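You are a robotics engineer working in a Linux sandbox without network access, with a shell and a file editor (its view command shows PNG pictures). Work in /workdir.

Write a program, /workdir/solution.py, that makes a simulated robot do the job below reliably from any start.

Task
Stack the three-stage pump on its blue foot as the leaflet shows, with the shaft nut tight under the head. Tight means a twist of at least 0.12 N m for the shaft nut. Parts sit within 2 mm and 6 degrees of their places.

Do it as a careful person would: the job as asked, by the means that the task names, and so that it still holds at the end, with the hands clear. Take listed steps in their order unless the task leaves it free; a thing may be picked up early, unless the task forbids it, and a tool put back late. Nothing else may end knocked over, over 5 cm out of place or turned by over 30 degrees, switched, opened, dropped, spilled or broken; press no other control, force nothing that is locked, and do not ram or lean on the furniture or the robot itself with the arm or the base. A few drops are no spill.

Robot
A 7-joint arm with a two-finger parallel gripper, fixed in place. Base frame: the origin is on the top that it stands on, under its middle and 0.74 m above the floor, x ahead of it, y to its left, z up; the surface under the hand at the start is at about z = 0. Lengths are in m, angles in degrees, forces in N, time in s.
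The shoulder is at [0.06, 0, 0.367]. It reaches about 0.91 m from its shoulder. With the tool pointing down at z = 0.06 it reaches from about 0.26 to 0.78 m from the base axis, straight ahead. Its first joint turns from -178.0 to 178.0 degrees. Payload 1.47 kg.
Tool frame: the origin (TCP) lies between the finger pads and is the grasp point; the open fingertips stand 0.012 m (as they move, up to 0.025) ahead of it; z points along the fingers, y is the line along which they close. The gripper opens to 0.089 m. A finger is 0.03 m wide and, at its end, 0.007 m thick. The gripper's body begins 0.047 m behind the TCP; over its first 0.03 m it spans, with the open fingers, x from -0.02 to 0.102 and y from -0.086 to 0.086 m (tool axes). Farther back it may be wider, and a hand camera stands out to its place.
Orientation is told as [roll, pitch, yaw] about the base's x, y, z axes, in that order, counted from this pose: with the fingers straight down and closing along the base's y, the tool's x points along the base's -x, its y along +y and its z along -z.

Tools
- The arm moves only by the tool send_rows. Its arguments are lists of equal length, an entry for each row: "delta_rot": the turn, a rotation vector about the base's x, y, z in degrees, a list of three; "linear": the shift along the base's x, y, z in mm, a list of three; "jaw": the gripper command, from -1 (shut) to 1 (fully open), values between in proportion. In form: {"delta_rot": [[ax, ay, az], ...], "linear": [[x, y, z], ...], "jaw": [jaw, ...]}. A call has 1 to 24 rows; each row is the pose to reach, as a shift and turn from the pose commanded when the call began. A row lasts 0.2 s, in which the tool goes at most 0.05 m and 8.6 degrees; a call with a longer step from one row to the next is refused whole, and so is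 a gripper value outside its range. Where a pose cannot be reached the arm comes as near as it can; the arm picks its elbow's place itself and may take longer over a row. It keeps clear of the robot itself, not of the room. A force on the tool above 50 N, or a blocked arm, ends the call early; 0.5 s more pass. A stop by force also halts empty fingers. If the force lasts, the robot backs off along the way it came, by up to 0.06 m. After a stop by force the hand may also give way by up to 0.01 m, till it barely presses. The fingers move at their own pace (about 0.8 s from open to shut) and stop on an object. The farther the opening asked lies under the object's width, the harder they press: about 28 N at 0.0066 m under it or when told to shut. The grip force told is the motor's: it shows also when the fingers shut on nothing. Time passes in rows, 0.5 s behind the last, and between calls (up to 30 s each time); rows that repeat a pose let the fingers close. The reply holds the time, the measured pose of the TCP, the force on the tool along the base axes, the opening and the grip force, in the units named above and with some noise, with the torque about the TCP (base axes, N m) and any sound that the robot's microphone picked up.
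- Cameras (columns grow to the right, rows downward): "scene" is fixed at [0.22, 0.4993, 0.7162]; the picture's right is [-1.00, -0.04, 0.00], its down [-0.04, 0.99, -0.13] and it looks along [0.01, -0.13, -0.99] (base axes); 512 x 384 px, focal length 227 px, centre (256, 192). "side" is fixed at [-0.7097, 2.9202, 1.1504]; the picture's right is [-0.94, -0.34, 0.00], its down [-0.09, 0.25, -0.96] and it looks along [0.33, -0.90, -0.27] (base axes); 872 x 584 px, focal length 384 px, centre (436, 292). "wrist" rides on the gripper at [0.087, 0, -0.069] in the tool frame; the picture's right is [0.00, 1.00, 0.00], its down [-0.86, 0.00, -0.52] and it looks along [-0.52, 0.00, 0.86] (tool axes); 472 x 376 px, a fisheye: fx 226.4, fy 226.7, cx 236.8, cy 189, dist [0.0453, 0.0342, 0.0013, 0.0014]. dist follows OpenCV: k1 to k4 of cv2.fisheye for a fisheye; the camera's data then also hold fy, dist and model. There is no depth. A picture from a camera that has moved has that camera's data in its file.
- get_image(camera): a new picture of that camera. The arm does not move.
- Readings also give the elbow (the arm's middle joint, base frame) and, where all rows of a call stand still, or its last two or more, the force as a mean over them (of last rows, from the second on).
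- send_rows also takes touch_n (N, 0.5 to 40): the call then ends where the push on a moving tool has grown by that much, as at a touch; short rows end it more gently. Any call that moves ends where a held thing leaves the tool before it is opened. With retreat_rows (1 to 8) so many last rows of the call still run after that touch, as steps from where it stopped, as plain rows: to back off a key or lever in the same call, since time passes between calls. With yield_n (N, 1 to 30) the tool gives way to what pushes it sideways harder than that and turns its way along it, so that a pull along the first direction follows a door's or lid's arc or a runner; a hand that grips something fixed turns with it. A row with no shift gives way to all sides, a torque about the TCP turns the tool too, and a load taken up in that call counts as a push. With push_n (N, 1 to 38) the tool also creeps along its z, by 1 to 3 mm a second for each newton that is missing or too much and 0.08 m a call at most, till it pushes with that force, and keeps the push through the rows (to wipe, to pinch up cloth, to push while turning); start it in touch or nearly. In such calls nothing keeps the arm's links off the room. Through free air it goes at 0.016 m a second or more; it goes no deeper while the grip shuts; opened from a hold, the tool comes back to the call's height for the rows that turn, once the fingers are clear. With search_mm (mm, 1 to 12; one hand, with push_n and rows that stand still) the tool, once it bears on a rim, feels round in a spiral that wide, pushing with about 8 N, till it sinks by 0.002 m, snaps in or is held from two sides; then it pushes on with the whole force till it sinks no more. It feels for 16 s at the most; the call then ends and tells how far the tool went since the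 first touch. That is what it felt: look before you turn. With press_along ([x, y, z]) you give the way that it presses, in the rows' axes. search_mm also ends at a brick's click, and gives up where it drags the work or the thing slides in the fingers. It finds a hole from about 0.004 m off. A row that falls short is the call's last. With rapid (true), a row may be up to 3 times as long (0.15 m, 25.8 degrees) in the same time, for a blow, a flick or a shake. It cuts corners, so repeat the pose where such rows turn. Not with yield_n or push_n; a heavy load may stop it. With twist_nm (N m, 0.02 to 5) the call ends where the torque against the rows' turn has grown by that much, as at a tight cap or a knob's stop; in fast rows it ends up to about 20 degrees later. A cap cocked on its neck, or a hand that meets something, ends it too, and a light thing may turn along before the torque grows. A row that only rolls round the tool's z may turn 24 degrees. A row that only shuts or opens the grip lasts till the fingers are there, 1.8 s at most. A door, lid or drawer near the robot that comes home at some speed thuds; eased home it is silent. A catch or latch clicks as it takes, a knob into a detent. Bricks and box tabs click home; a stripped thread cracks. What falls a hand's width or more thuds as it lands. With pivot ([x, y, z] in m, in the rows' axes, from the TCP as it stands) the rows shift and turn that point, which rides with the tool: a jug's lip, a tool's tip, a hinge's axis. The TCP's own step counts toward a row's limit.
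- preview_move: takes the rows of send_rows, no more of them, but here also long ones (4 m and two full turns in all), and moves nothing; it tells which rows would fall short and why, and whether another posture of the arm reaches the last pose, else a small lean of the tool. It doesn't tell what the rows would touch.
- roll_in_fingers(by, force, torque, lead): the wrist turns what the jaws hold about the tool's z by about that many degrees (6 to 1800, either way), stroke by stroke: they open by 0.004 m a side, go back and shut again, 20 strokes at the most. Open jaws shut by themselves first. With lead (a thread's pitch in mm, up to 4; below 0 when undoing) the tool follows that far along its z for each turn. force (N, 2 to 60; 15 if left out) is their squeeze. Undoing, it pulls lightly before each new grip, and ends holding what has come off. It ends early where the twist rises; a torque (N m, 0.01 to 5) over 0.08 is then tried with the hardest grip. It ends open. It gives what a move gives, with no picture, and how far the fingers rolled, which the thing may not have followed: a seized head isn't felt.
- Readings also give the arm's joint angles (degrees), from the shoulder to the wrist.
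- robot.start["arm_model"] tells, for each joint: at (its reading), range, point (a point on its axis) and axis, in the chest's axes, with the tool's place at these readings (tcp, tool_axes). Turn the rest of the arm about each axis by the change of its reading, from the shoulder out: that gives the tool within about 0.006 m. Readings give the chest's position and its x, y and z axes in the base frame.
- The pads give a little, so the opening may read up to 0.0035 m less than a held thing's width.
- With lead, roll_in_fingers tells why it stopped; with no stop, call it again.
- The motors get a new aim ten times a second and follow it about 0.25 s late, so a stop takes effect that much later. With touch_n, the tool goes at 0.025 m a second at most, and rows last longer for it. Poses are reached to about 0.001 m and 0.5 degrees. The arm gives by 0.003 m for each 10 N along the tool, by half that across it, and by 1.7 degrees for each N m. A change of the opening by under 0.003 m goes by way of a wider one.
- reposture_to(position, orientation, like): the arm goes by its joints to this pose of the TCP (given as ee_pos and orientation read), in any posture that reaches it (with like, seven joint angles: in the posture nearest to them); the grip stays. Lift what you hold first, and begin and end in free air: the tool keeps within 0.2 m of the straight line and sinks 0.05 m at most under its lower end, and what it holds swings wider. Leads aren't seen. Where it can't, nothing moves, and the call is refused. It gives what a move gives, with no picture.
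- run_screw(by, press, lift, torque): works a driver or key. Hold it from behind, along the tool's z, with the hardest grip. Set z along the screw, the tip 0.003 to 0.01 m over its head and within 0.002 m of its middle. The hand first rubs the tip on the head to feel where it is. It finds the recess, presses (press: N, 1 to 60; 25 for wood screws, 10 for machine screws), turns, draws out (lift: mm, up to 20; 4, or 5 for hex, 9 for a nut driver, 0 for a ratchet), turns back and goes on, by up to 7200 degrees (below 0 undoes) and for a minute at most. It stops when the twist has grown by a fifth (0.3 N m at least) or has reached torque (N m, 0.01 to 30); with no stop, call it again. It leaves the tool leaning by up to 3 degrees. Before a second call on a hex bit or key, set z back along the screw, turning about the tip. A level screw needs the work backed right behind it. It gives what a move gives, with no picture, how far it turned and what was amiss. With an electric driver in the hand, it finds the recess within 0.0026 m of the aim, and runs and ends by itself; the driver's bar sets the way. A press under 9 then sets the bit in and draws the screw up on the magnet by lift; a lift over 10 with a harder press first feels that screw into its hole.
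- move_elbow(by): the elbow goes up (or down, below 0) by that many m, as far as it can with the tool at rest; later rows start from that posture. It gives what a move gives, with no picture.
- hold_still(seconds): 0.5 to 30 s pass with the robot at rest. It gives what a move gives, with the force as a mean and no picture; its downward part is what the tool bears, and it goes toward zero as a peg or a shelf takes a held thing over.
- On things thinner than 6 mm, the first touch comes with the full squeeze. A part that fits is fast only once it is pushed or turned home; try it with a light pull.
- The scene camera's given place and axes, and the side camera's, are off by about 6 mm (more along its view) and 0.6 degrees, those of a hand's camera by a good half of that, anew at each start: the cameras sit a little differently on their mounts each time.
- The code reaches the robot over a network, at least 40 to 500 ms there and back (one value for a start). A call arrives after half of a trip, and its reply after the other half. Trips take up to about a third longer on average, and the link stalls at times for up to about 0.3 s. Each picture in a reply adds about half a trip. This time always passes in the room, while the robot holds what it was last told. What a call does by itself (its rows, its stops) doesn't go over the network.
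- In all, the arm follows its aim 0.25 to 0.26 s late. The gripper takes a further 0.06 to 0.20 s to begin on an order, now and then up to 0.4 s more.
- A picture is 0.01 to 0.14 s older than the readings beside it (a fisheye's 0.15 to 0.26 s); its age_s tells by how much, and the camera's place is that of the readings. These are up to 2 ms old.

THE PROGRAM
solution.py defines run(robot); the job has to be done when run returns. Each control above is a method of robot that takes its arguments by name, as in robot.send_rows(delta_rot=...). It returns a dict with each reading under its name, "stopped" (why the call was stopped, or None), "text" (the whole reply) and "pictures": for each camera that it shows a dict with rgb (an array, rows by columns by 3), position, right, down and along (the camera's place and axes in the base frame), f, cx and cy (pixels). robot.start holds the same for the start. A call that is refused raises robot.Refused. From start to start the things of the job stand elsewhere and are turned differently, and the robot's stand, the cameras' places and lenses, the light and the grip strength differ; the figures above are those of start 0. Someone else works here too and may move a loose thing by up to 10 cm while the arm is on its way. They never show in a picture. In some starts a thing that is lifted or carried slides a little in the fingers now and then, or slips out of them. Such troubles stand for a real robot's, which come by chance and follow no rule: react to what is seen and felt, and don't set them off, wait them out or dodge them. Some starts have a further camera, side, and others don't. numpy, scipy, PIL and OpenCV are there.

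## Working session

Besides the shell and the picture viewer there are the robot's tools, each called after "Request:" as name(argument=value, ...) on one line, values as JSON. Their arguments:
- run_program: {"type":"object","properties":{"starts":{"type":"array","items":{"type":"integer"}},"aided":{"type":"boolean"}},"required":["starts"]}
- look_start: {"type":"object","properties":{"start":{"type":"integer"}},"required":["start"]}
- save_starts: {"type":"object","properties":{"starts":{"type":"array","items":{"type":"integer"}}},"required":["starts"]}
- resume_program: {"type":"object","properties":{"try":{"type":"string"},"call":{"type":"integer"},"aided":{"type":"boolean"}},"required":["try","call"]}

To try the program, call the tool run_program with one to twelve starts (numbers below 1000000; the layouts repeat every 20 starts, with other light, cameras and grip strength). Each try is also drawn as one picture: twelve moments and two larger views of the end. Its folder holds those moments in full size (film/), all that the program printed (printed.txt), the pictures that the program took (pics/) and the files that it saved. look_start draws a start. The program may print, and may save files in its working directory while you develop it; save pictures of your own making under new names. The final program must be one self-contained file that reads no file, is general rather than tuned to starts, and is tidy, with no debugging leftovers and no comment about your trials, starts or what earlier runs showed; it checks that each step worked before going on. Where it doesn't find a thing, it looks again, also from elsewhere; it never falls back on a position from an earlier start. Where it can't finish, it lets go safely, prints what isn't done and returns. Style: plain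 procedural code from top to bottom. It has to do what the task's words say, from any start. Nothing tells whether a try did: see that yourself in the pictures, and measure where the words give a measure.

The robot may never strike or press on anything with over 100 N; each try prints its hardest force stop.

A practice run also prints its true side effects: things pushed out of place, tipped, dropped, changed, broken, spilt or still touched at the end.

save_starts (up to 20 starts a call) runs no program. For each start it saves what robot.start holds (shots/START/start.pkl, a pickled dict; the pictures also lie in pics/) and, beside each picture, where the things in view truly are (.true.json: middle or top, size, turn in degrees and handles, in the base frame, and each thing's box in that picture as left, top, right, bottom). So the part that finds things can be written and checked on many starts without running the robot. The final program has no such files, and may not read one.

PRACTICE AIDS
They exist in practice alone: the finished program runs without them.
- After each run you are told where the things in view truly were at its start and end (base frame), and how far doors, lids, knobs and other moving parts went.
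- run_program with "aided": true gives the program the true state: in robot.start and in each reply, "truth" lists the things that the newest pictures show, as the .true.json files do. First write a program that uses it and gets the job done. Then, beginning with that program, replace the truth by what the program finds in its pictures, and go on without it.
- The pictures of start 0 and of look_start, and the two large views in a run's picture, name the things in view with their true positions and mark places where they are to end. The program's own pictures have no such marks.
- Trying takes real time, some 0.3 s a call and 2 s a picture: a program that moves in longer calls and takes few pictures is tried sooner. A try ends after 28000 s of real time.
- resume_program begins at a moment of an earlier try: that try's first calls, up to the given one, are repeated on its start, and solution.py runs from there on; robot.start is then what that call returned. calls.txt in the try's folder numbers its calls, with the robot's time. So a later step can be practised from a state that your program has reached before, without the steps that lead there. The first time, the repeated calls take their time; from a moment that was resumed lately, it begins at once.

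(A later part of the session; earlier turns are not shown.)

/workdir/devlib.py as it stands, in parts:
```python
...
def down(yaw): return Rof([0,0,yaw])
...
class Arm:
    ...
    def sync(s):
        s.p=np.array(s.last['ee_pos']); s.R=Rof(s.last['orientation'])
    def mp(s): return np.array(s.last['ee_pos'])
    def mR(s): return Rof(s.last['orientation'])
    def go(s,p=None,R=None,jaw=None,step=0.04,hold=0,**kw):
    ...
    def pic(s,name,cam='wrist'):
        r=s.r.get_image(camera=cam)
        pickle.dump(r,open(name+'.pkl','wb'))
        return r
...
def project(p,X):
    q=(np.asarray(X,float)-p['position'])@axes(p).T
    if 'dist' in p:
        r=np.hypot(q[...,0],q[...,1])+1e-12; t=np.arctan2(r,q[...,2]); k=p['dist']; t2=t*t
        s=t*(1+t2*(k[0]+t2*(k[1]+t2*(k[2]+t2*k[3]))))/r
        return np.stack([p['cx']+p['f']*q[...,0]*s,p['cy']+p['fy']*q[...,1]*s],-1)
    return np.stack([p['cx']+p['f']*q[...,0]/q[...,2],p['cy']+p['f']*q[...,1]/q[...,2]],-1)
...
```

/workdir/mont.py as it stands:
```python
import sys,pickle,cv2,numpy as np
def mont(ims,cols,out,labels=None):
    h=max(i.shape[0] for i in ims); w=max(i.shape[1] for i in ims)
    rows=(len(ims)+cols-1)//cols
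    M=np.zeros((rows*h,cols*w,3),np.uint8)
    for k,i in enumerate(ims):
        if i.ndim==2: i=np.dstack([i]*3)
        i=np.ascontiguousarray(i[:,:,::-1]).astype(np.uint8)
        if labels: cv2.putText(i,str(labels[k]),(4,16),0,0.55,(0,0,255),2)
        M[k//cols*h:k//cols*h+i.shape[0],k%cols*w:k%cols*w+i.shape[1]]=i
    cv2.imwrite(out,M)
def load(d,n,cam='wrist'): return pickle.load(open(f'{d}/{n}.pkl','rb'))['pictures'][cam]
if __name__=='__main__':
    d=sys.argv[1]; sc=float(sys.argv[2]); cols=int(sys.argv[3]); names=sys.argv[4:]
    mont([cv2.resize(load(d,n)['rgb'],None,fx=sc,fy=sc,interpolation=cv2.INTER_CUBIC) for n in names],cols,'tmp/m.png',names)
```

View /workdir/tmp/a.png

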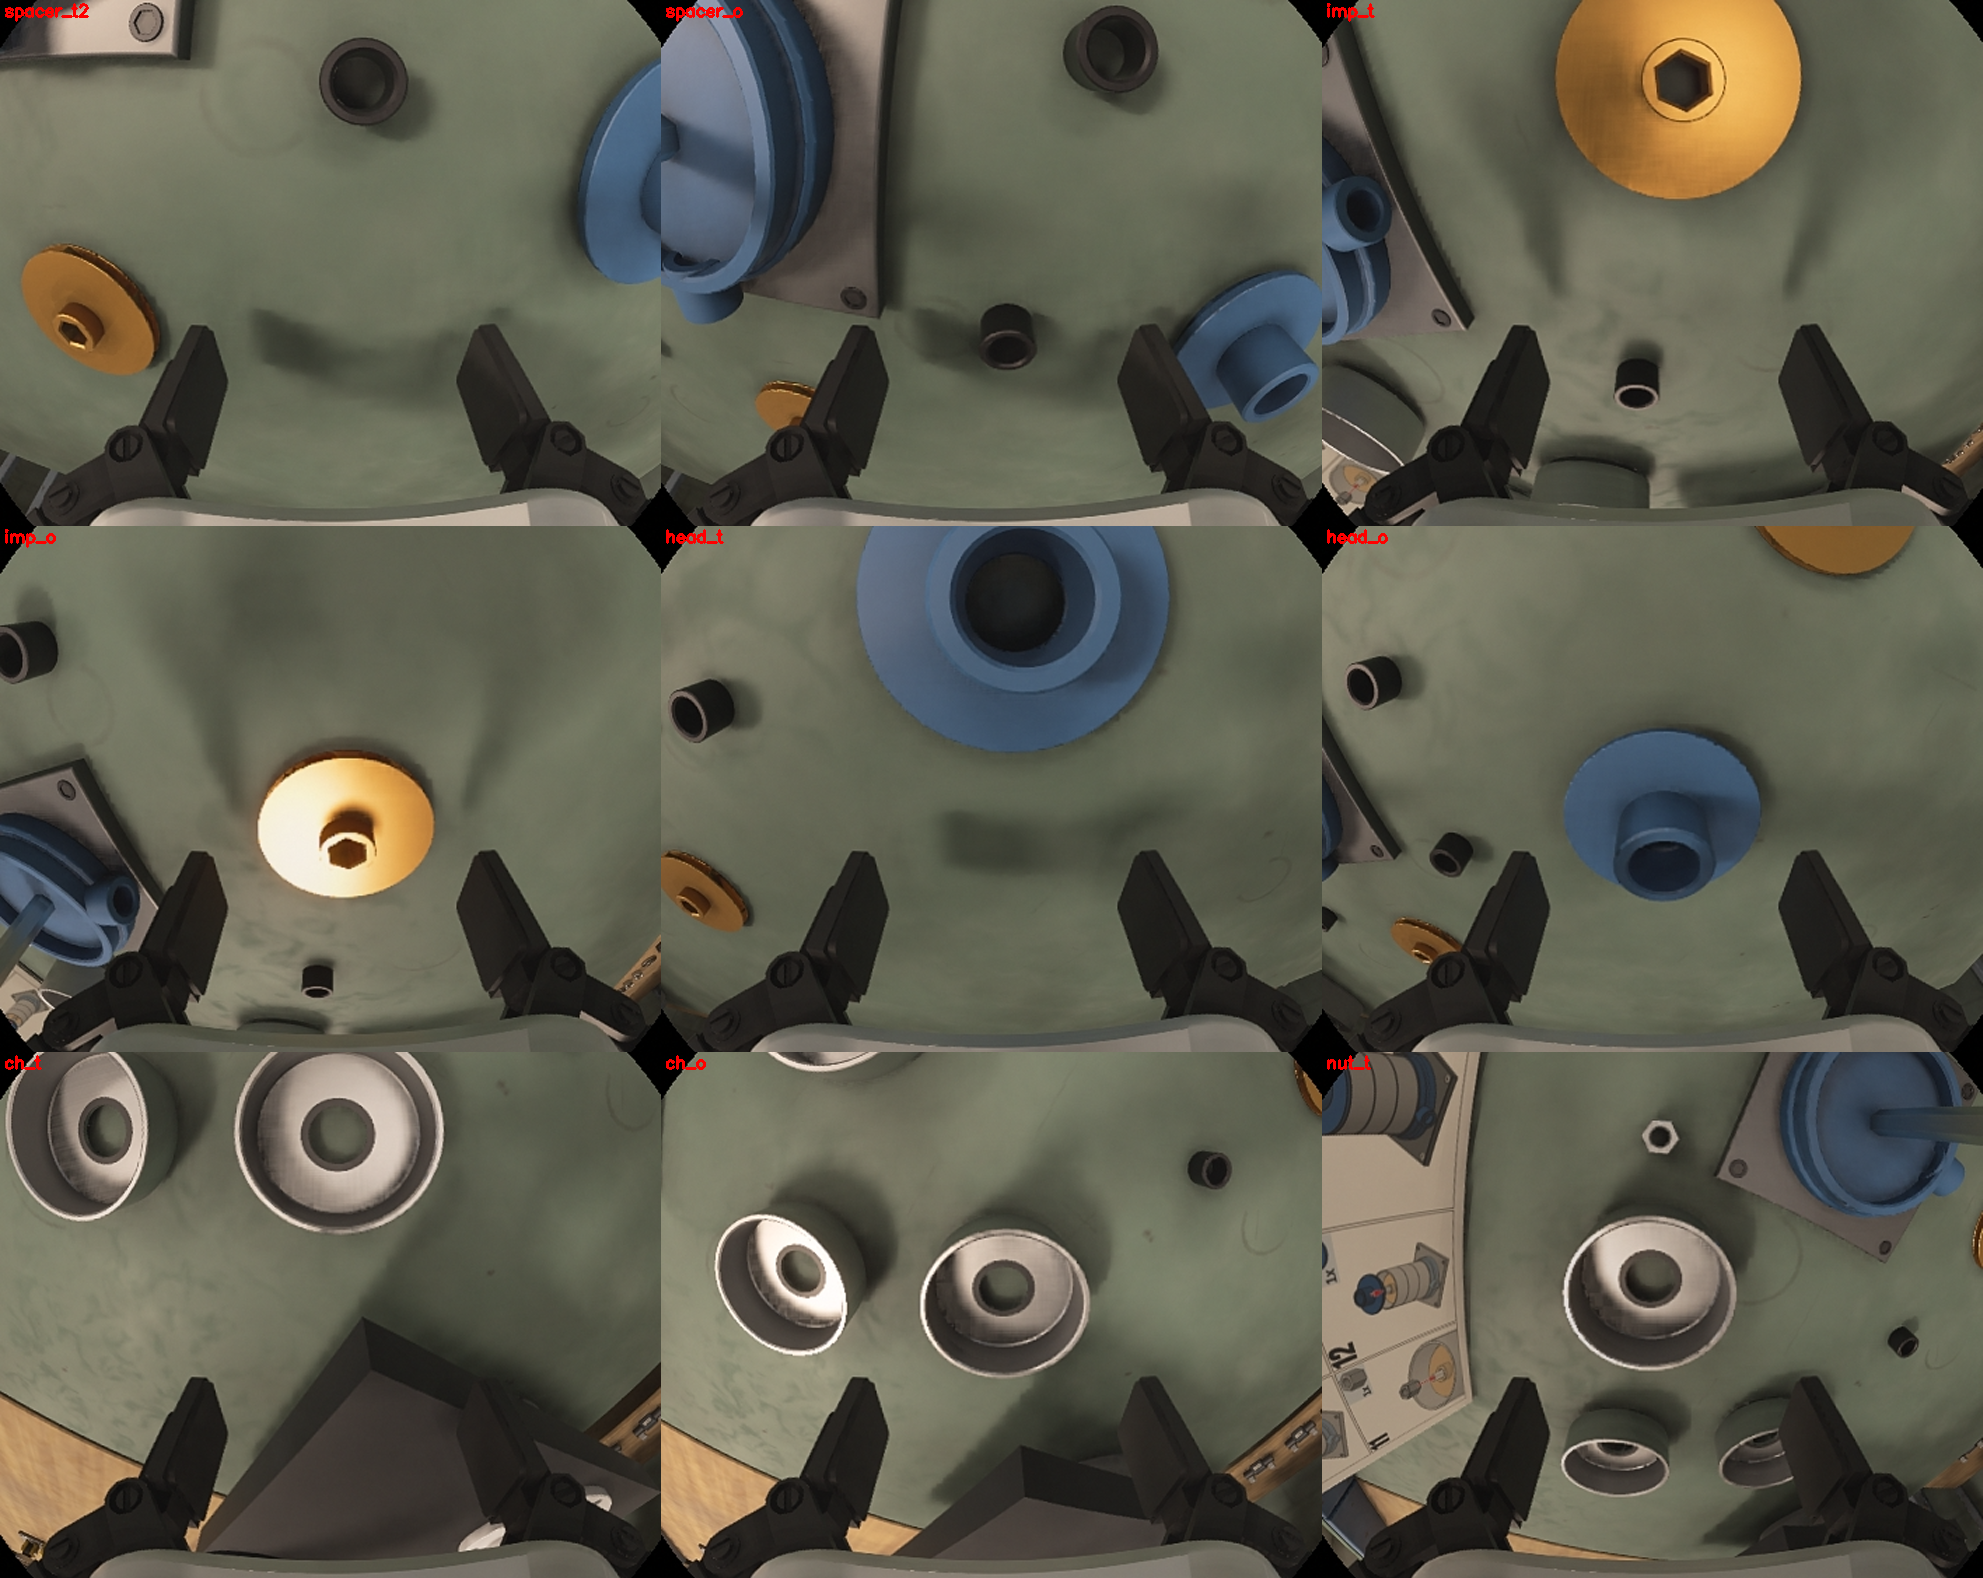

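View /workdir/tmp/m.png

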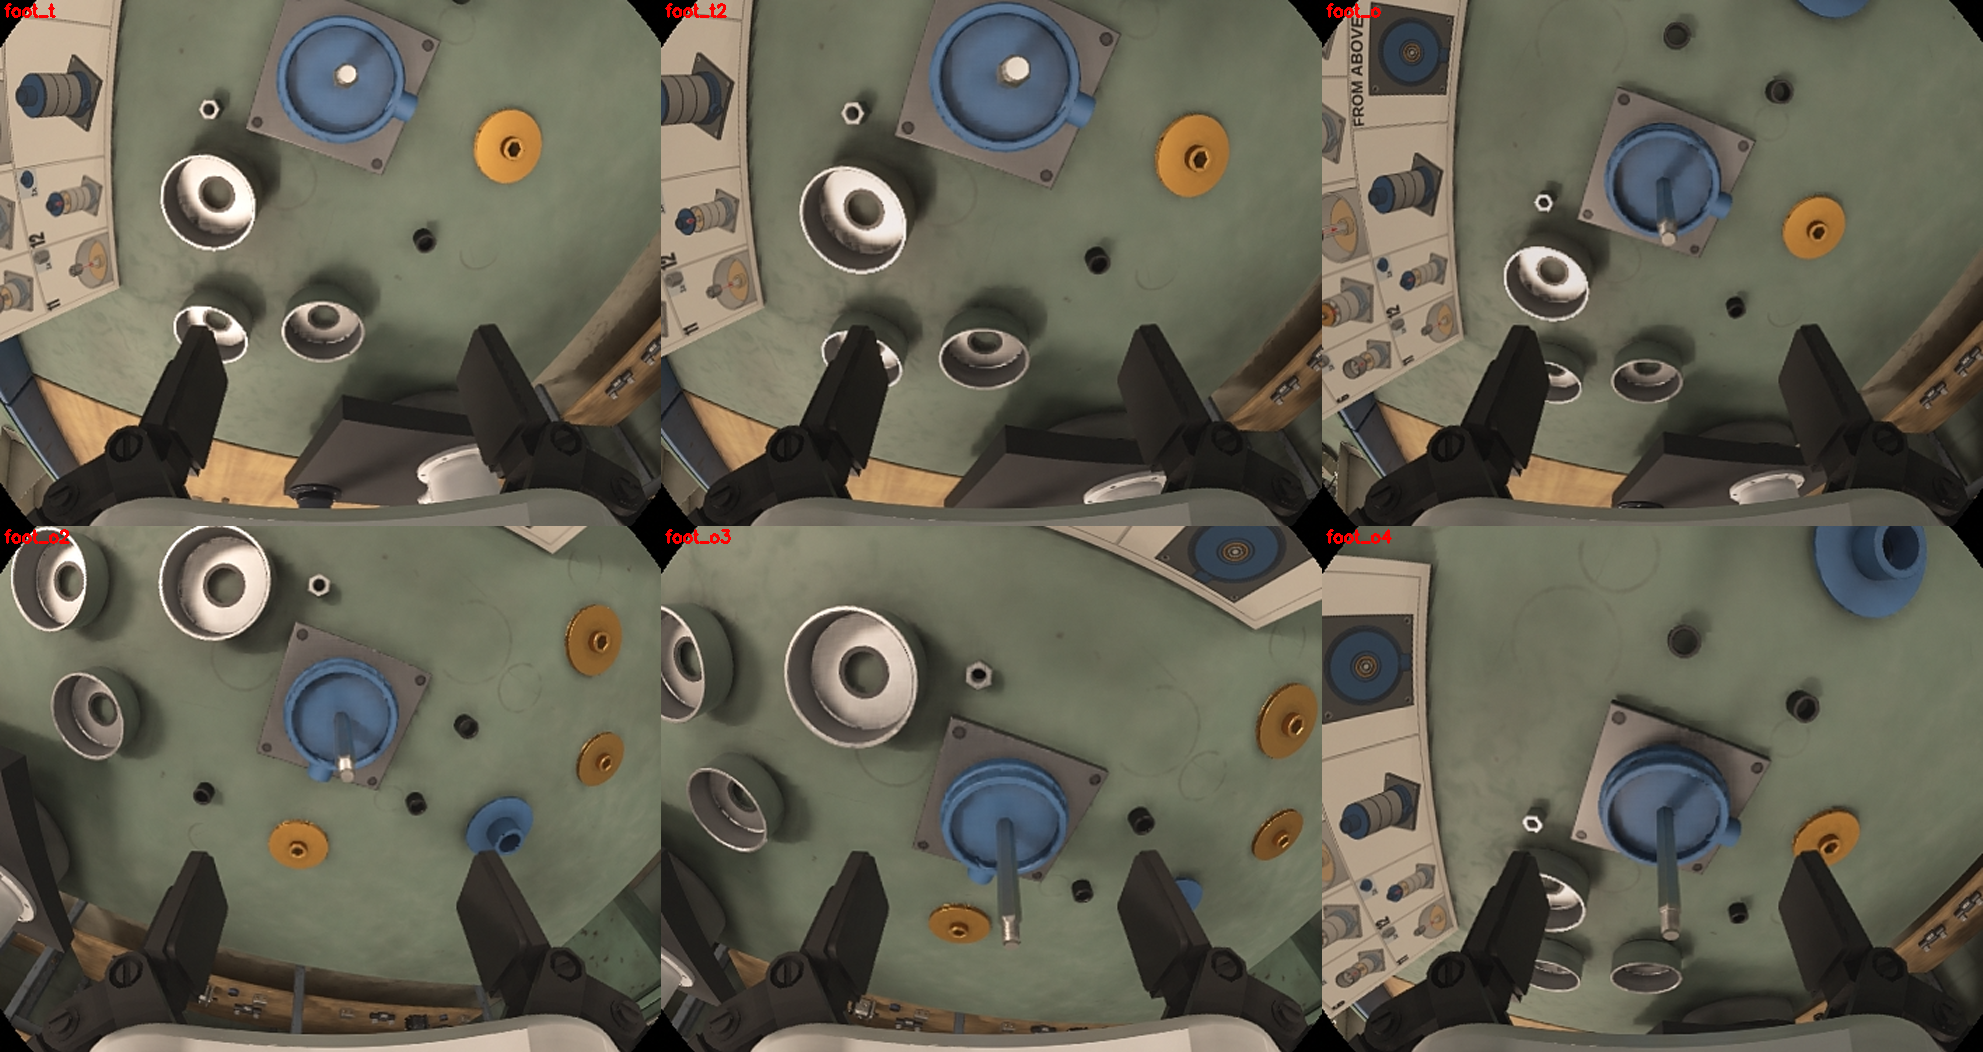

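```bash
cd /workdir; cat >> devlib.py <<'EOF'
def err(a,p,R): return np.round((a.mp()-p)*1000,2),np.round(Rot.from_matrix(a.mR()@R.T).as_rotvec(degrees=True),2)
def mv(a,p=None,R=None,fix=0,verbose=False,**kw):
    a.sync(); p=a.p.copy() if p is None else np.array(p,float); R=a.R if R is None else R
    r=a.go(p,R,**kw)
    if verbose: print('  ',*err(a,p,R))
    for k in range(fix):
        a.sync(); r=a.go(p,R)
        if verbose: print('    ',*err(a,p,R))
    return r
EOF
cat > solution.py <<'EOF'
import sys; sys.path.insert(0,'/workdir')
from devlib import *
def run(robot):
    a=Arm(robot)
    c=np.array([0.429,0.329,0])
    mv(a,[0.35,0.3,0.3],down(-100))
    mv(a,[0.35,0.3,0.2],down(-100),verbose=True)
    for k in range(4):
        a.last=robot.hold_still(seconds=0.5); print(a.last['ee_pos'],a.last['orientation'],a.last['contact_force'],a.last.get('mean force'),a.last['moment'],a.last['time_s'])
    for d in [0.2]*6+[-0.2]*6+[1]*3+[-1]*3:
        a.last=robot.send_rows(delta_rot=[[0,0,0]],linear=[[d,0,0]],jaw=[1]); print(d,a.last['ee_pos'],a.last['orientation'],a.last['time_s'])
    k=0
    for yaw in (-60,-130,-200,-260):
        for h,off in ((0.17,0.0),(0.13,0.0),(0.17,0.087),(0.13,0.14),(0.07,0.17)):
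            if yaw==-260 and off>0.1: continue
            R=down(yaw); p=np.array([c[0],c[1],h])-R[:,0]*(0.087-off)
            mv(a,[a.mp()[0],a.mp()[1],0.19]); mv(a,[p[0],p[1],0.19],R); mv(a,p,R,fix=2,verbose=True)
            a.pic(f'f{k}'); k+=1
    print(a.last['text'])
EOF
```

```text
(no output)
```

Request:
run_program(starts=[9])

```text
start 9: the program ran to its end; ended at 149 s after 132 calls; force stops 0; side effects: none; picture: runs/005_start9/film.png
truly, at the start (base frame, m): shaft spacer middle [0.549, 0.264, 0.008], turned -108.0 degrees; stage chamber middle [0.301, 0.407, 0.019], turned 6.0 degrees; stage impeller middle [0.446, 0.16, 0.008], turned -33.0 degrees; shaft spacer middle [0.556, 0.363, 0.008], turned 119.0 degrees; stage chamber middle [0.142, 0.381, 0.019], turned 97.0 degrees; stage impeller middle [0.648, 0.506, 0.008], turned -132.0 degrees; shaft spacer middle [0.325, 0.196, 0.008], turned -65.0 degrees; stage chamber middle [0.195, 0.26, 0.019], turned 0.0 degrees; stage impeller middle [0.754, 0.401, 0.008], turned 98.0 degrees; pump head middle [0.67, 0.269, 0.019], turned 52.0 degrees; shaft nut middle [0.379, 0.43, 0.008], turned -106.0 degrees; leaflet middle [0.341, 0.628, 0.133], turned 5.0 degrees
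truly, at the end (base frame, m): shaft spacer middle [0.549, 0.264, 0.008], turned -108.0 degrees; stage chamber middle [0.301, 0.407, 0.019], turned 6.0 degrees; stage impeller middle [0.446, 0.16, 0.008], turned -33.0 degrees; shaft spacer middle [0.556, 0.363, 0.008], turned 119.0 degrees; stage chamber middle [0.142, 0.381, 0.019], turned 97.0 degrees; stage impeller middle [0.648, 0.506, 0.008], turned -132.0 degrees; shaft spacer middle [0.325, 0.196, 0.008], turned -65.0 degrees; stage chamber middle [0.195, 0.26, 0.019], turned 0.0 degrees; stage impeller middle [0.754, 0.401, 0.008], turned 98.0 degrees; pump head middle [0.67, 0.269, 0.019], turned 52.0 degrees; shaft nut middle [0.379, 0.43, 0.008], turned -106.0 degrees; leaflet middle [0.341, 0.628, 0.133], turned 5.0 degrees
    [-0.    0.34  0.4 ] [ 0.31  0.06 -0.3 ]
   [-0.9 -0.1  0.2] [-0.19  0.12  0.2 ]
     [0.5 0.8 2. ] [ 0.29 -0.3  -0.2 ]
     [ 0.7 -0.5 -0.7] [ 0.21  0.24 -0.2 ]
   [-0.6  3.7 -2. ] [ 0.1  -0.17 -0.1 ]
     [-0.2 -1.5  0.4] [ 0.19 -0.12 -0.1 ]
     [ 0.6 -0.7 -0.4] [-0.19  0.12  0.3 ]
   [-1.7  -0.38 -1.6 ] [ 0.14 -0.04 -0.  ]
     [-1.5  -1.68 -0.1 ] [ 0.14 -0.04 -0.  ]
     [0.1  0.72 0.8 ] [0. 0. 0.]
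   [ 0.92 -0.35 -1.7 ] [0.13 0.15 0.1 ]
     [-0.28  0.75  0.4 ] [0.21 0.09 0.1 ]
     [-0.18  0.65  0.2 ] [-0.12 -0.29 -0.  ]
   [-0.68  1.75 -2.4 ] [-0.06 -0.08  0.  ]
     [ 0.62 -0.95  0.9 ] [-0.05 -0.22 -0.  ]
     [-0.38 -0.45  0.8 ] [-0.05 -0.22 -0.  ]
   [-0.7  0.8  1.2] [0.14 0.01 0.5 ]
     [-0.5  0.  -1.2] [ 0.22 -0.05  0.  ]
     [0.7 1.1 0.1] [-0.35 -0.1   0.  ]
   [ 1.43 -0.5   1.2 ] [ 0.22 -0.05  0.  ]
     [-0.27 -0.1  -0.6 ] [-0.35 -0.1   0.  ]
     [-0.57  0.7  -1.5 ] [0.14 0.01 0.  ]
   [ 2.05 -1.48  1.8 ] [-0.32  0.4  -0.  ]
     [-0.55  1.62  0.2 ] [ 0.29 -0.12  0.  ]
     [-1.55  0.62 -1.1 ] [-0.27 -0.17  0.  ]
   [ 0.35 -0.06  0.  ] [ 0.03  0.09 -0.  ]
     [ 0.15 -0.36 -0.2 ] [ 0.03  0.09 -0.  ]
     [ 0.15 -0.26 -0.2 ] [ 0.  0. -0.]
   [-1.45 -1.26 -0.7 ] [-0.2  -0.25 -0.  ]
     [-0.15  0.54 -0.1 ] [-0.15  0.16  0.1 ]
     [ 0.15 -0.36 -0.1 ] [ 0.15 -0.16  0.  ]
   [-1.  -1.   0.4] [-0.35 -0.09 -0.1 ]
     [0.6 0.2 0.5] [ 0.19 -0.07 -0.1 ]
     [-0.6  0.1 -0.6] [ 0.19 -0.07 -0.1 ]
   [ 2.5  -2.27  0.9 ] [-0.09  0.03 -0.  ]
     [-0.8  -0.27  0.  ] [-0.03 -0.09 -0.1 ]
     [1.2  1.13 0.2 ] [-0.03 -0.09 -0.1 ]
   [-1.49  3.19 -0.6 ] [ 0.06 -0.13  0.2 ]
     [0.01 0.09 0.7 ] [ 0.06 -0.13 -0.3 ]
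     [ 0.41 -0.71 -0.1 ] [-0.03  0.22  0.2 ]
   [ 0.91 -0.18 -0.8 ] [ 0.12 -0.08  0.2 ]
     [-0.19 -0.38  0.1 ] [ 0.12 -0.08 -0.3 ]
     [ 0.41  0.72 -0.2 ] [0.1  0.02 0.2 ]
   [ 2.71 -0.08  1.  ] [-0.02  0.1  -0.3 ]
     [-0.89 -0.48  0.4 ] [ 0.05 -0.3   0.1 ]
     [-0.99 -0.38  0.3 ] [0.06 0.21 0.  ]
   [ 1.1 -0.6  0.7] [ 0.06  0.21 -0.1 ]
     [ 0.4 -0.9 -0.7] [ 0.08  0.12 -0.1 ]
     [-0.7  0.1  0.6] [-0.32 -0.46 -0.1 ]
time_s: 147.9
ee_pos: [0.4283, 0.3291, 0.1706]
orientation: [-0.4, 0.4, 99.9]
contact_force: [0.6, 0.9, 0.0]
moment: [-0.03, -0.03, -0.01]
opening: 0.0889
grasp_force: 0.1
joint angles: [72.9, 20.6, -31.8, 122.2, 15.6, 41.1, 110.9]
elbow: [0.1302, 0.1296, 0.6222]
joints allow a turn about the tool's z of: [90.0, -340.0]
chest position: [0.0001, -0.0, 0.367]
chest axes: [[1.0, 0.0, 0.0], [0.0, 1.0, 0.0], [0.0, 0.0, 1.0]]
```

```bash
cd /workdir; head -30 runs/005_start9/printed.txt; python3 mont.py runs/005_start9 1 4 f0 f1 f2 f3 f4 f5 f6 f7 f8 f9 f10 f11 f12 f13 f14 f15
```

```text
   [ 2.  -1.4 -0.7] [ 0.02  0.1  -0.1 ]
[0.352, 0.2986, 0.1995] [0.0, 0.1, -100.1] [-0.1, -0.5, 0.2] [0.06, 0.03, -0.01] [0.0, 0.01, -0.02] 6.1
[0.352, 0.2986, 0.1995] [0.0, 0.1, -100.1] [0.2, -0.3, 0.3] [-0.06, 0.3, -0.14] [0.0, 0.01, 0.01] 7.4
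[0.352, 0.2986, 0.1995] [0.0, 0.1, -100.1] [0.2, 0.2, -1.4] [-0.24, -0.12, -0.41] [0.02, 0.0, 0.02] 8.7
[0.352, 0.2986, 0.1995] [0.0, 0.1, -100.1] [-0.1, -0.1, -0.4] [0.14, 0.09, 0.08] [-0.01, 0.0, 0.0] 10.0
0.2 [0.352, 0.2986, 0.1995] [0.0, 0.1, -100.1] 11.0
0.2 [0.352, 0.2986, 0.1995] [0.0, 0.1, -100.1] 12.0
0.2 [0.3519, 0.2995, 0.1996] [0.0, 0.1, -100.1] 13.2
0.2 [0.352, 0.2995, 0.1996] [0.0, 0.1, -100.1] 14.2
0.2 [0.352, 0.2995, 0.1996] [0.0, 0.1, -100.1] 15.3
0.2 [0.3519, 0.2995, 0.1987] [0.0, 0.1, -100.1] 16.3
-0.2 [0.352, 0.2996, 0.1988] [0.0, 0.1, -100.1] 17.3
-0.2 [0.3519, 0.2996, 0.1988] [0.0, 0.1, -100.1] 18.3
-0.2 [0.3523, 0.2985, 0.1985] [0.0, 0.1, -100.1] 19.4
-0.2 [0.3522, 0.2986, 0.1985] [0.0, 0.1, -100.1] 20.4
-0.2 [0.3522, 0.2986, 0.1985] [0.0, 0.1, -100.1] 21.4
-0.2 [0.3522, 0.2986, 0.1985] [0.0, 0.1, -100.1] 22.5
1 [0.3533, 0.2985, 0.1994] [0.0, 0.1, -100.1] 23.5
1 [0.3541, 0.2988, 0.1995] [0.0, 0.1, -100.1] 24.6
1 [0.3555, 0.2991, 0.199] [0.0, 0.1, -100.1] 25.6
-1 [0.3538, 0.2989, 0.1994] [0.0, 0.1, -100.1] 26.6
-1 [0.3528, 0.2987, 0.1981] [0.0, 0.1, -100.1] 27.7
-1 [0.3518, 0.2987, 0.1981] [0.0, 0.1, -100.1] 28.7
   [0.5  0.54 0.1 ] [-0.1   0.17  0.2 ]
     [-0.5  -1.56 -0.8 ] [-0.1   0.17 -0.3 ]
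     [ 0.4   0.64 -0.8 ] [-0.07 -0.27  0.2 ]
   [ 2.1  -1.36 -1.  ] [ 0.35  0.2  -0.3 ]
     [-0.7   0.34  0.4 ] [-0.22 -0.01  0.2 ]
     [-0.    0.34  0.4 ] [ 0.31  0.06 -0.3 ]
   [-0.9 -0.1  0.2] [-0.19  0.12  0.2 ]
```

View /workdir/tmp/m.png

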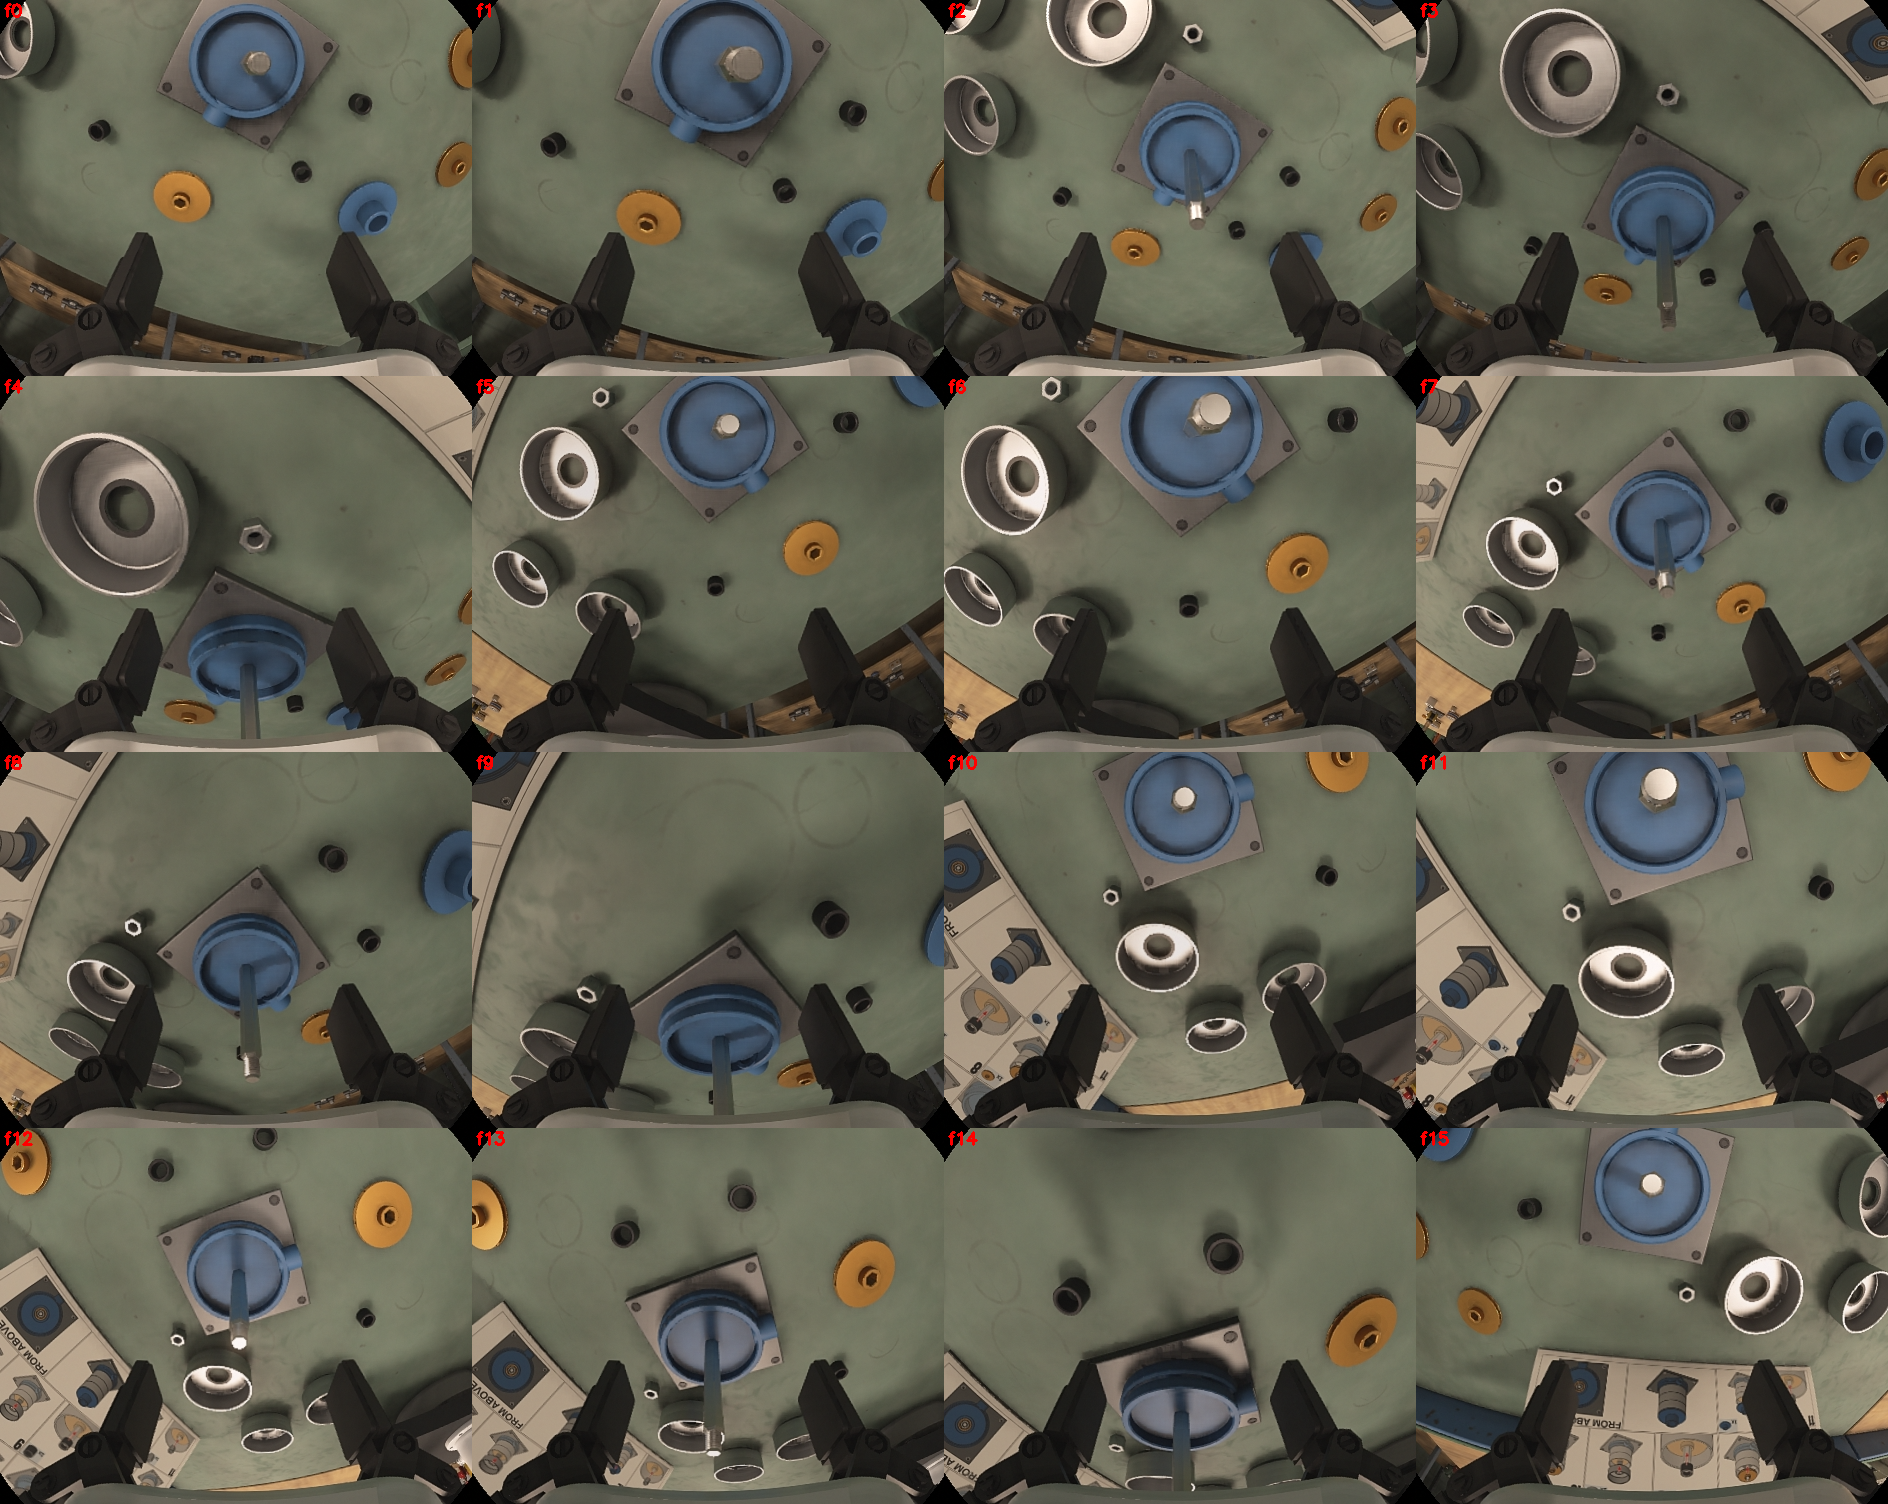

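```bash
cd /workdir; cat > solution.py <<'EOF'
import sys; sys.path.insert(0,'/workdir')
from devlib import *
def run(robot):
    a=Arm(robot)
    mv(a,[0.35,0.3,0.3],down(-100))
    mv(a,[0.35,0.3,0.2],down(-100),verbose=True)
    log=[]
    def st(l=(0,0,0),r=(0,0,0),**kw):
        a.last=robot.send_rows(delta_rot=[list(r)],linear=[list(l)],jaw=[1],**kw); log.append(list(l)+list(r)+a.last['ee_pos']+a.last['orientation']+a.last['joint angles'])
    for k in range(6): st()
    for ax in range(3):
        for d in [0.2]*20+[-0.2]*20:
            st(l=(np.eye(3)[ax]*d).tolist())
    for ax in (0,2):
        for d in [0.1]*15+[-0.1]*15:
            st(r=(np.eye(3)[ax]*d).tolist())
    for d in [0.2]*15+[-0.2]*15:
        st(l=(d,0,0),touch_n=5)
    for d in [0.2]*15+[-0.2]*15:
        st(l=(d,0,0),yield_n=5)
    np.save('log.npy',log)
EOF
```

```text
(no output)
```

Request:
run_program(starts=[9], aided=true)

```text
start 9: the program ran to its end; ended at 260 s after 248 calls; force stops 0; side effects: none; picture: runs/006_start9/film.png
truly, at the start (base frame, m): shaft spacer middle [0.549, 0.264, 0.008], turned -108.0 degrees; stage chamber middle [0.301, 0.407, 0.019], turned 6.0 degrees; stage impeller middle [0.446, 0.16, 0.008], turned -33.0 degrees; shaft spacer middle [0.556, 0.363, 0.008], turned 119.0 degrees; stage chamber middle [0.142, 0.381, 0.019], turned 97.0 degrees; stage impeller middle [0.648, 0.506, 0.008], turned -132.0 degrees; shaft spacer middle [0.325, 0.196, 0.008], turned -65.0 degrees; stage chamber middle [0.195, 0.26, 0.019], turned 0.0 degrees; stage impeller middle [0.754, 0.401, 0.008], turned 98.0 degrees; pump head middle [0.67, 0.269, 0.019], turned 52.0 degrees; shaft nut middle [0.379, 0.43, 0.008], turned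 -106.0 degrees; leaflet middle [0.341, 0.628, 0.133], turned 5.0 degrees
truly, at the end (base frame, m): shaft spacer middle [0.549, 0.264, 0.008], turned -108.0 degrees; stage chamber middle [0.301, 0.407, 0.019], turned 6.0 degrees; stage impeller middle [0.446, 0.16, 0.008], turned -33.0 degrees; shaft spacer middle [0.556, 0.363, 0.008], turned 119.0 degrees; stage chamber middle [0.142, 0.381, 0.019], turned 97.0 degrees; stage impeller middle [0.648, 0.506, 0.008], turned -132.0 degrees; shaft spacer middle [0.325, 0.196, 0.008], turned -65.0 degrees; stage chamber middle [0.195, 0.26, 0.019], turned 0.0 degrees; stage impeller middle [0.754, 0.401, 0.008], turned 98.0 degrees; pump head middle [0.67, 0.269, 0.019], turned 52.0 degrees; shaft nut middle [0.379, 0.43, 0.008], turned -106.0 degrees; leaflet middle [0.341, 0.628, 0.133], turned 5.0 degrees
   [ 2.5 -0.2  0. ] [-0.3   0.05 -0.  ]
```

```bash
cd /workdir; python3 -c "
import numpy as np,cv2,glob
L=np.load(sorted(glob.glob('runs/*/log.npy'))[-1])
cmd=np.cumsum(L[:,:6],0); me=L[:,6:12]-L[0,6:12]; me[:,:3]*=1000
im=np.full((900,1600,3),255,np.uint8)
for k in range(6):
    sc=22 if k<3 else 50
    y0=120+k*145
    cv2.line(im,(0,y0),(1600,y0),(200,200,200))
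    for A,col in ((cmd,(255,0,0)),(me,(0,0,255))):
        cv2.polylines(im,[np.c_[np.arange(len(L))*6+20,y0-A[:,k]*sc].astype(np.int32)],False,col,1)
cv2.imwrite('tmp/m.png',im)
print(np.round(me[:50],2).tolist())
"
```

```text
[[0.0, 0.0, 0.0, 0.0, 0.0, 0.0], [0.1, 0.0, 0.0, 0.0, 0.0, 0.0], [0.1, 0.0, 0.0, 0.0, 0.0, 0.0], [0.1, 0.0, 0.0, 0.0, 0.0, 0.0], [0.1, 0.0, 0.0, 0.0, 0.0, 0.0], [0.1, 0.0, 0.0, 0.0, 0.0, 0.0], [-0.1, -0.1, -0.8, 0.0, 0.0, 0.0], [0.0, -0.1, -0.7, 0.0, 0.0, 0.0], [0.0, -0.1, -0.7, 0.0, 0.0, 0.0], [0.0, -0.1, -0.7, 0.0, 0.0, 0.0], [0.0, -0.1, -0.7, 0.0, 0.0, 0.0], [0.0, -0.1, -0.7, 0.0, 0.0, 0.0], [1.3, 0.0, -1.0, 0.0, 0.0, 0.0], [1.1, 0.0, -1.1, 0.0, 0.0, 0.0], [1.1, 0.0, -1.1, 0.0, 0.0, 0.0], [1.1, 0.0, -1.1, 0.0, 0.0, 0.0], [1.1, 0.0, -1.1, 0.0, 0.0, 0.0], [2.3, 0.2, -0.7, 0.0, 0.0, 0.0], [2.1, 0.2, -0.8, 0.0, 0.0, 0.0], [2.1, 0.2, -0.8, 0.0, 0.0, 0.0], [2.6, 0.9, -1.0, 0.0, 0.0, 0.0], [2.7, -0.1, -2.1, 0.0, 0.0, 0.0], [2.6, 0.9, -1.7, 0.0, 0.0, 0.0], [2.6, 0.8, -1.8, 0.0, 0.0, 0.0], [2.6, 0.8, -1.8, 0.0, 0.0, 0.0], [3.9, -0.1, -2.1, 0.0, 0.0, 0.0], [3.8, 0.0, -2.1, 0.0, 0.0, 0.0], [3.8, 0.0, -2.1, 0.0, 0.0, 0.0], [2.6, 0.8, -2.1, 0.0, 0.0, 0.0], [2.8, -0.1, -2.2, 0.0, 0.0, 0.0], [2.8, 0.0, -2.2, 0.0, 0.0, 0.0], [1.8, -0.3, -1.1, 0.0, 0.0, 0.0], [1.9, -0.3, -1.1, 0.0, 0.0, 0.0], [1.9, -0.3, -1.1, 0.0, 0.0, 0.0], [1.9, -0.3, -1.1, 0.0, 0.0, 0.0], [1.5, 0.7, -2.1, 0.0, 0.0, 0.0], [0.6, -0.5, -2.2, 0.0, 0.0, 0.0], [0.7, -0.4, -2.0, 0.0, 0.0, 0.0], [0.7, 0.8, -1.2, 0.0, 0.0, 0.0], [1.5, 0.7, -1.1, 0.0, 0.0, 0.0], [1.3, 0.7, -1.2, 0.0, 0.0, 0.0], [0.7, -0.6, -1.3, 0.0, 0.0, 0.0], [0.8, -0.5, -1.1, 0.0, 0.0, 0.0], [1.9, -0.2, -0.1, 0.0, 0.0, 0.0], [0.5, -0.6, -0.4, 0.0, 0.0, 0.0], [0.7, -0.3, -1.3, 0.0, 0.0, 0.0], [0.7, -0.3, -1.3, 0.0, 0.0, 0.0], [0.6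, 0.7, -0.4, 0.0, 0.0, 0.0], [0.6, 0.6, -0.5, 0.0, 0.0, 0.0], [0.4, 1.8, -1.6, 0.0, 0.0, 0.0]]
```

View /workdir/tmp/m.png

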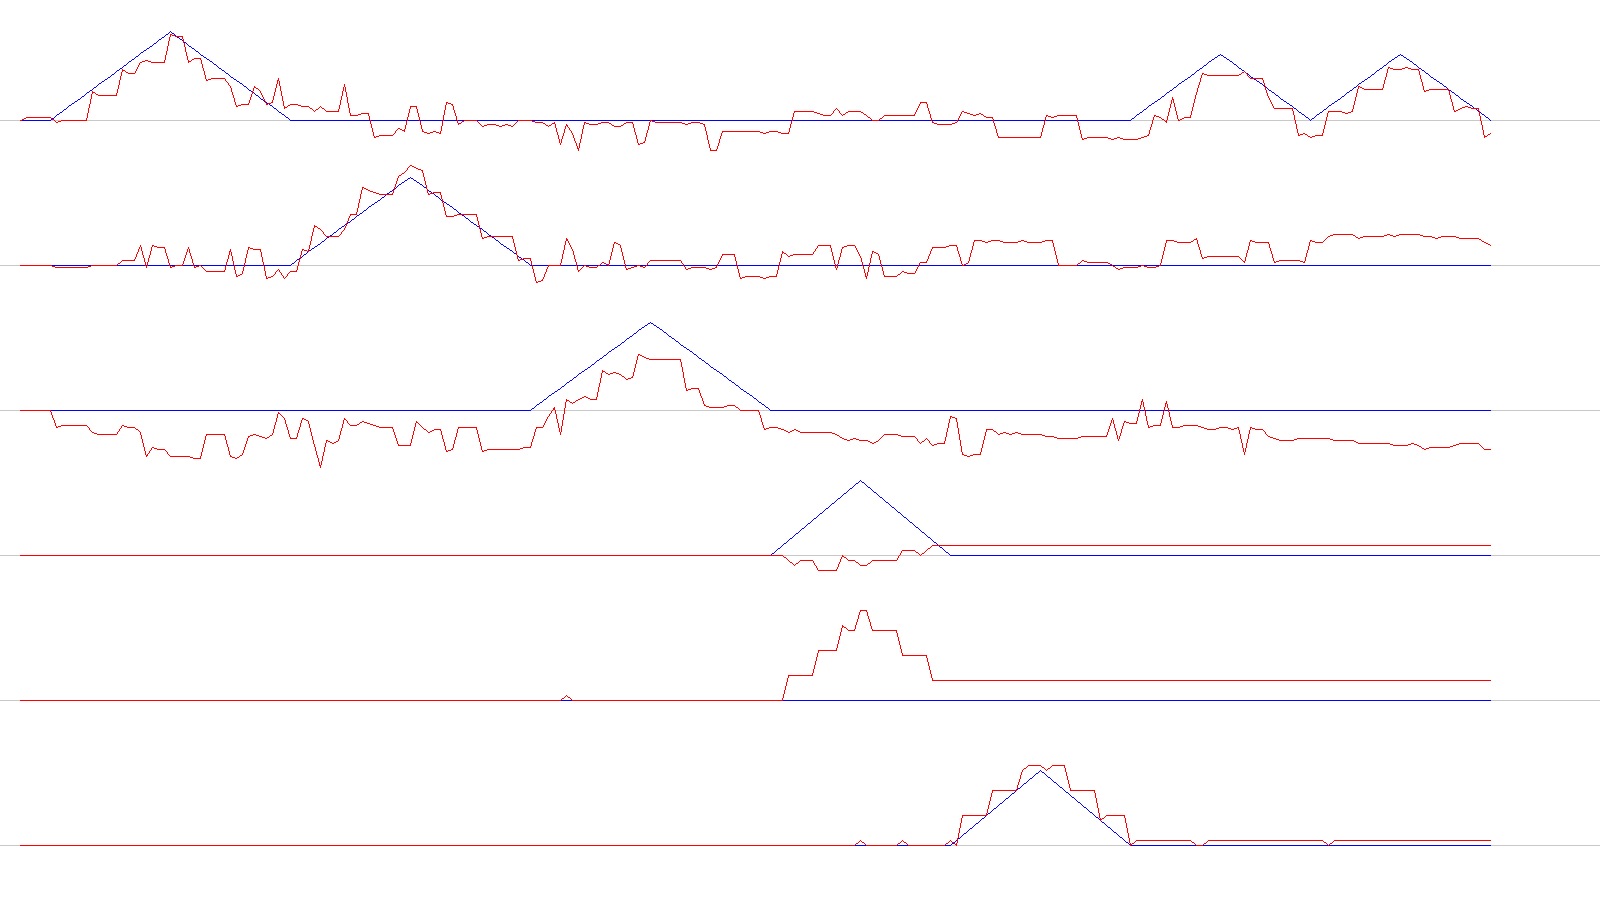

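```bash
cd /workdir; python3 -c "
from mont import *
from devlib import *
d='runs/005_start9'
ims=[]
for n,z,h in (('f11',.13,60),('f1',.13,60),('f6',.13,60),('f14',.05,70),('f9',.05,70),('f4',.05,70),('f13',.12,40),('f3',.12,40),('f8',.12,40)):
    p=load(d,n); u,v=project(p,[0.429,0.329,z]).astype(int)
    im=cv2.getRectSubPix(p['rgb'],(2*h,2*h),(float(u),float(max(v,h))))
    ims.append(cv2.resize(im,(600,600),interpolation=cv2.INTER_CUBIC))
mont(ims,3,'tmp/m.png')
"
```

```text
(no output)
```

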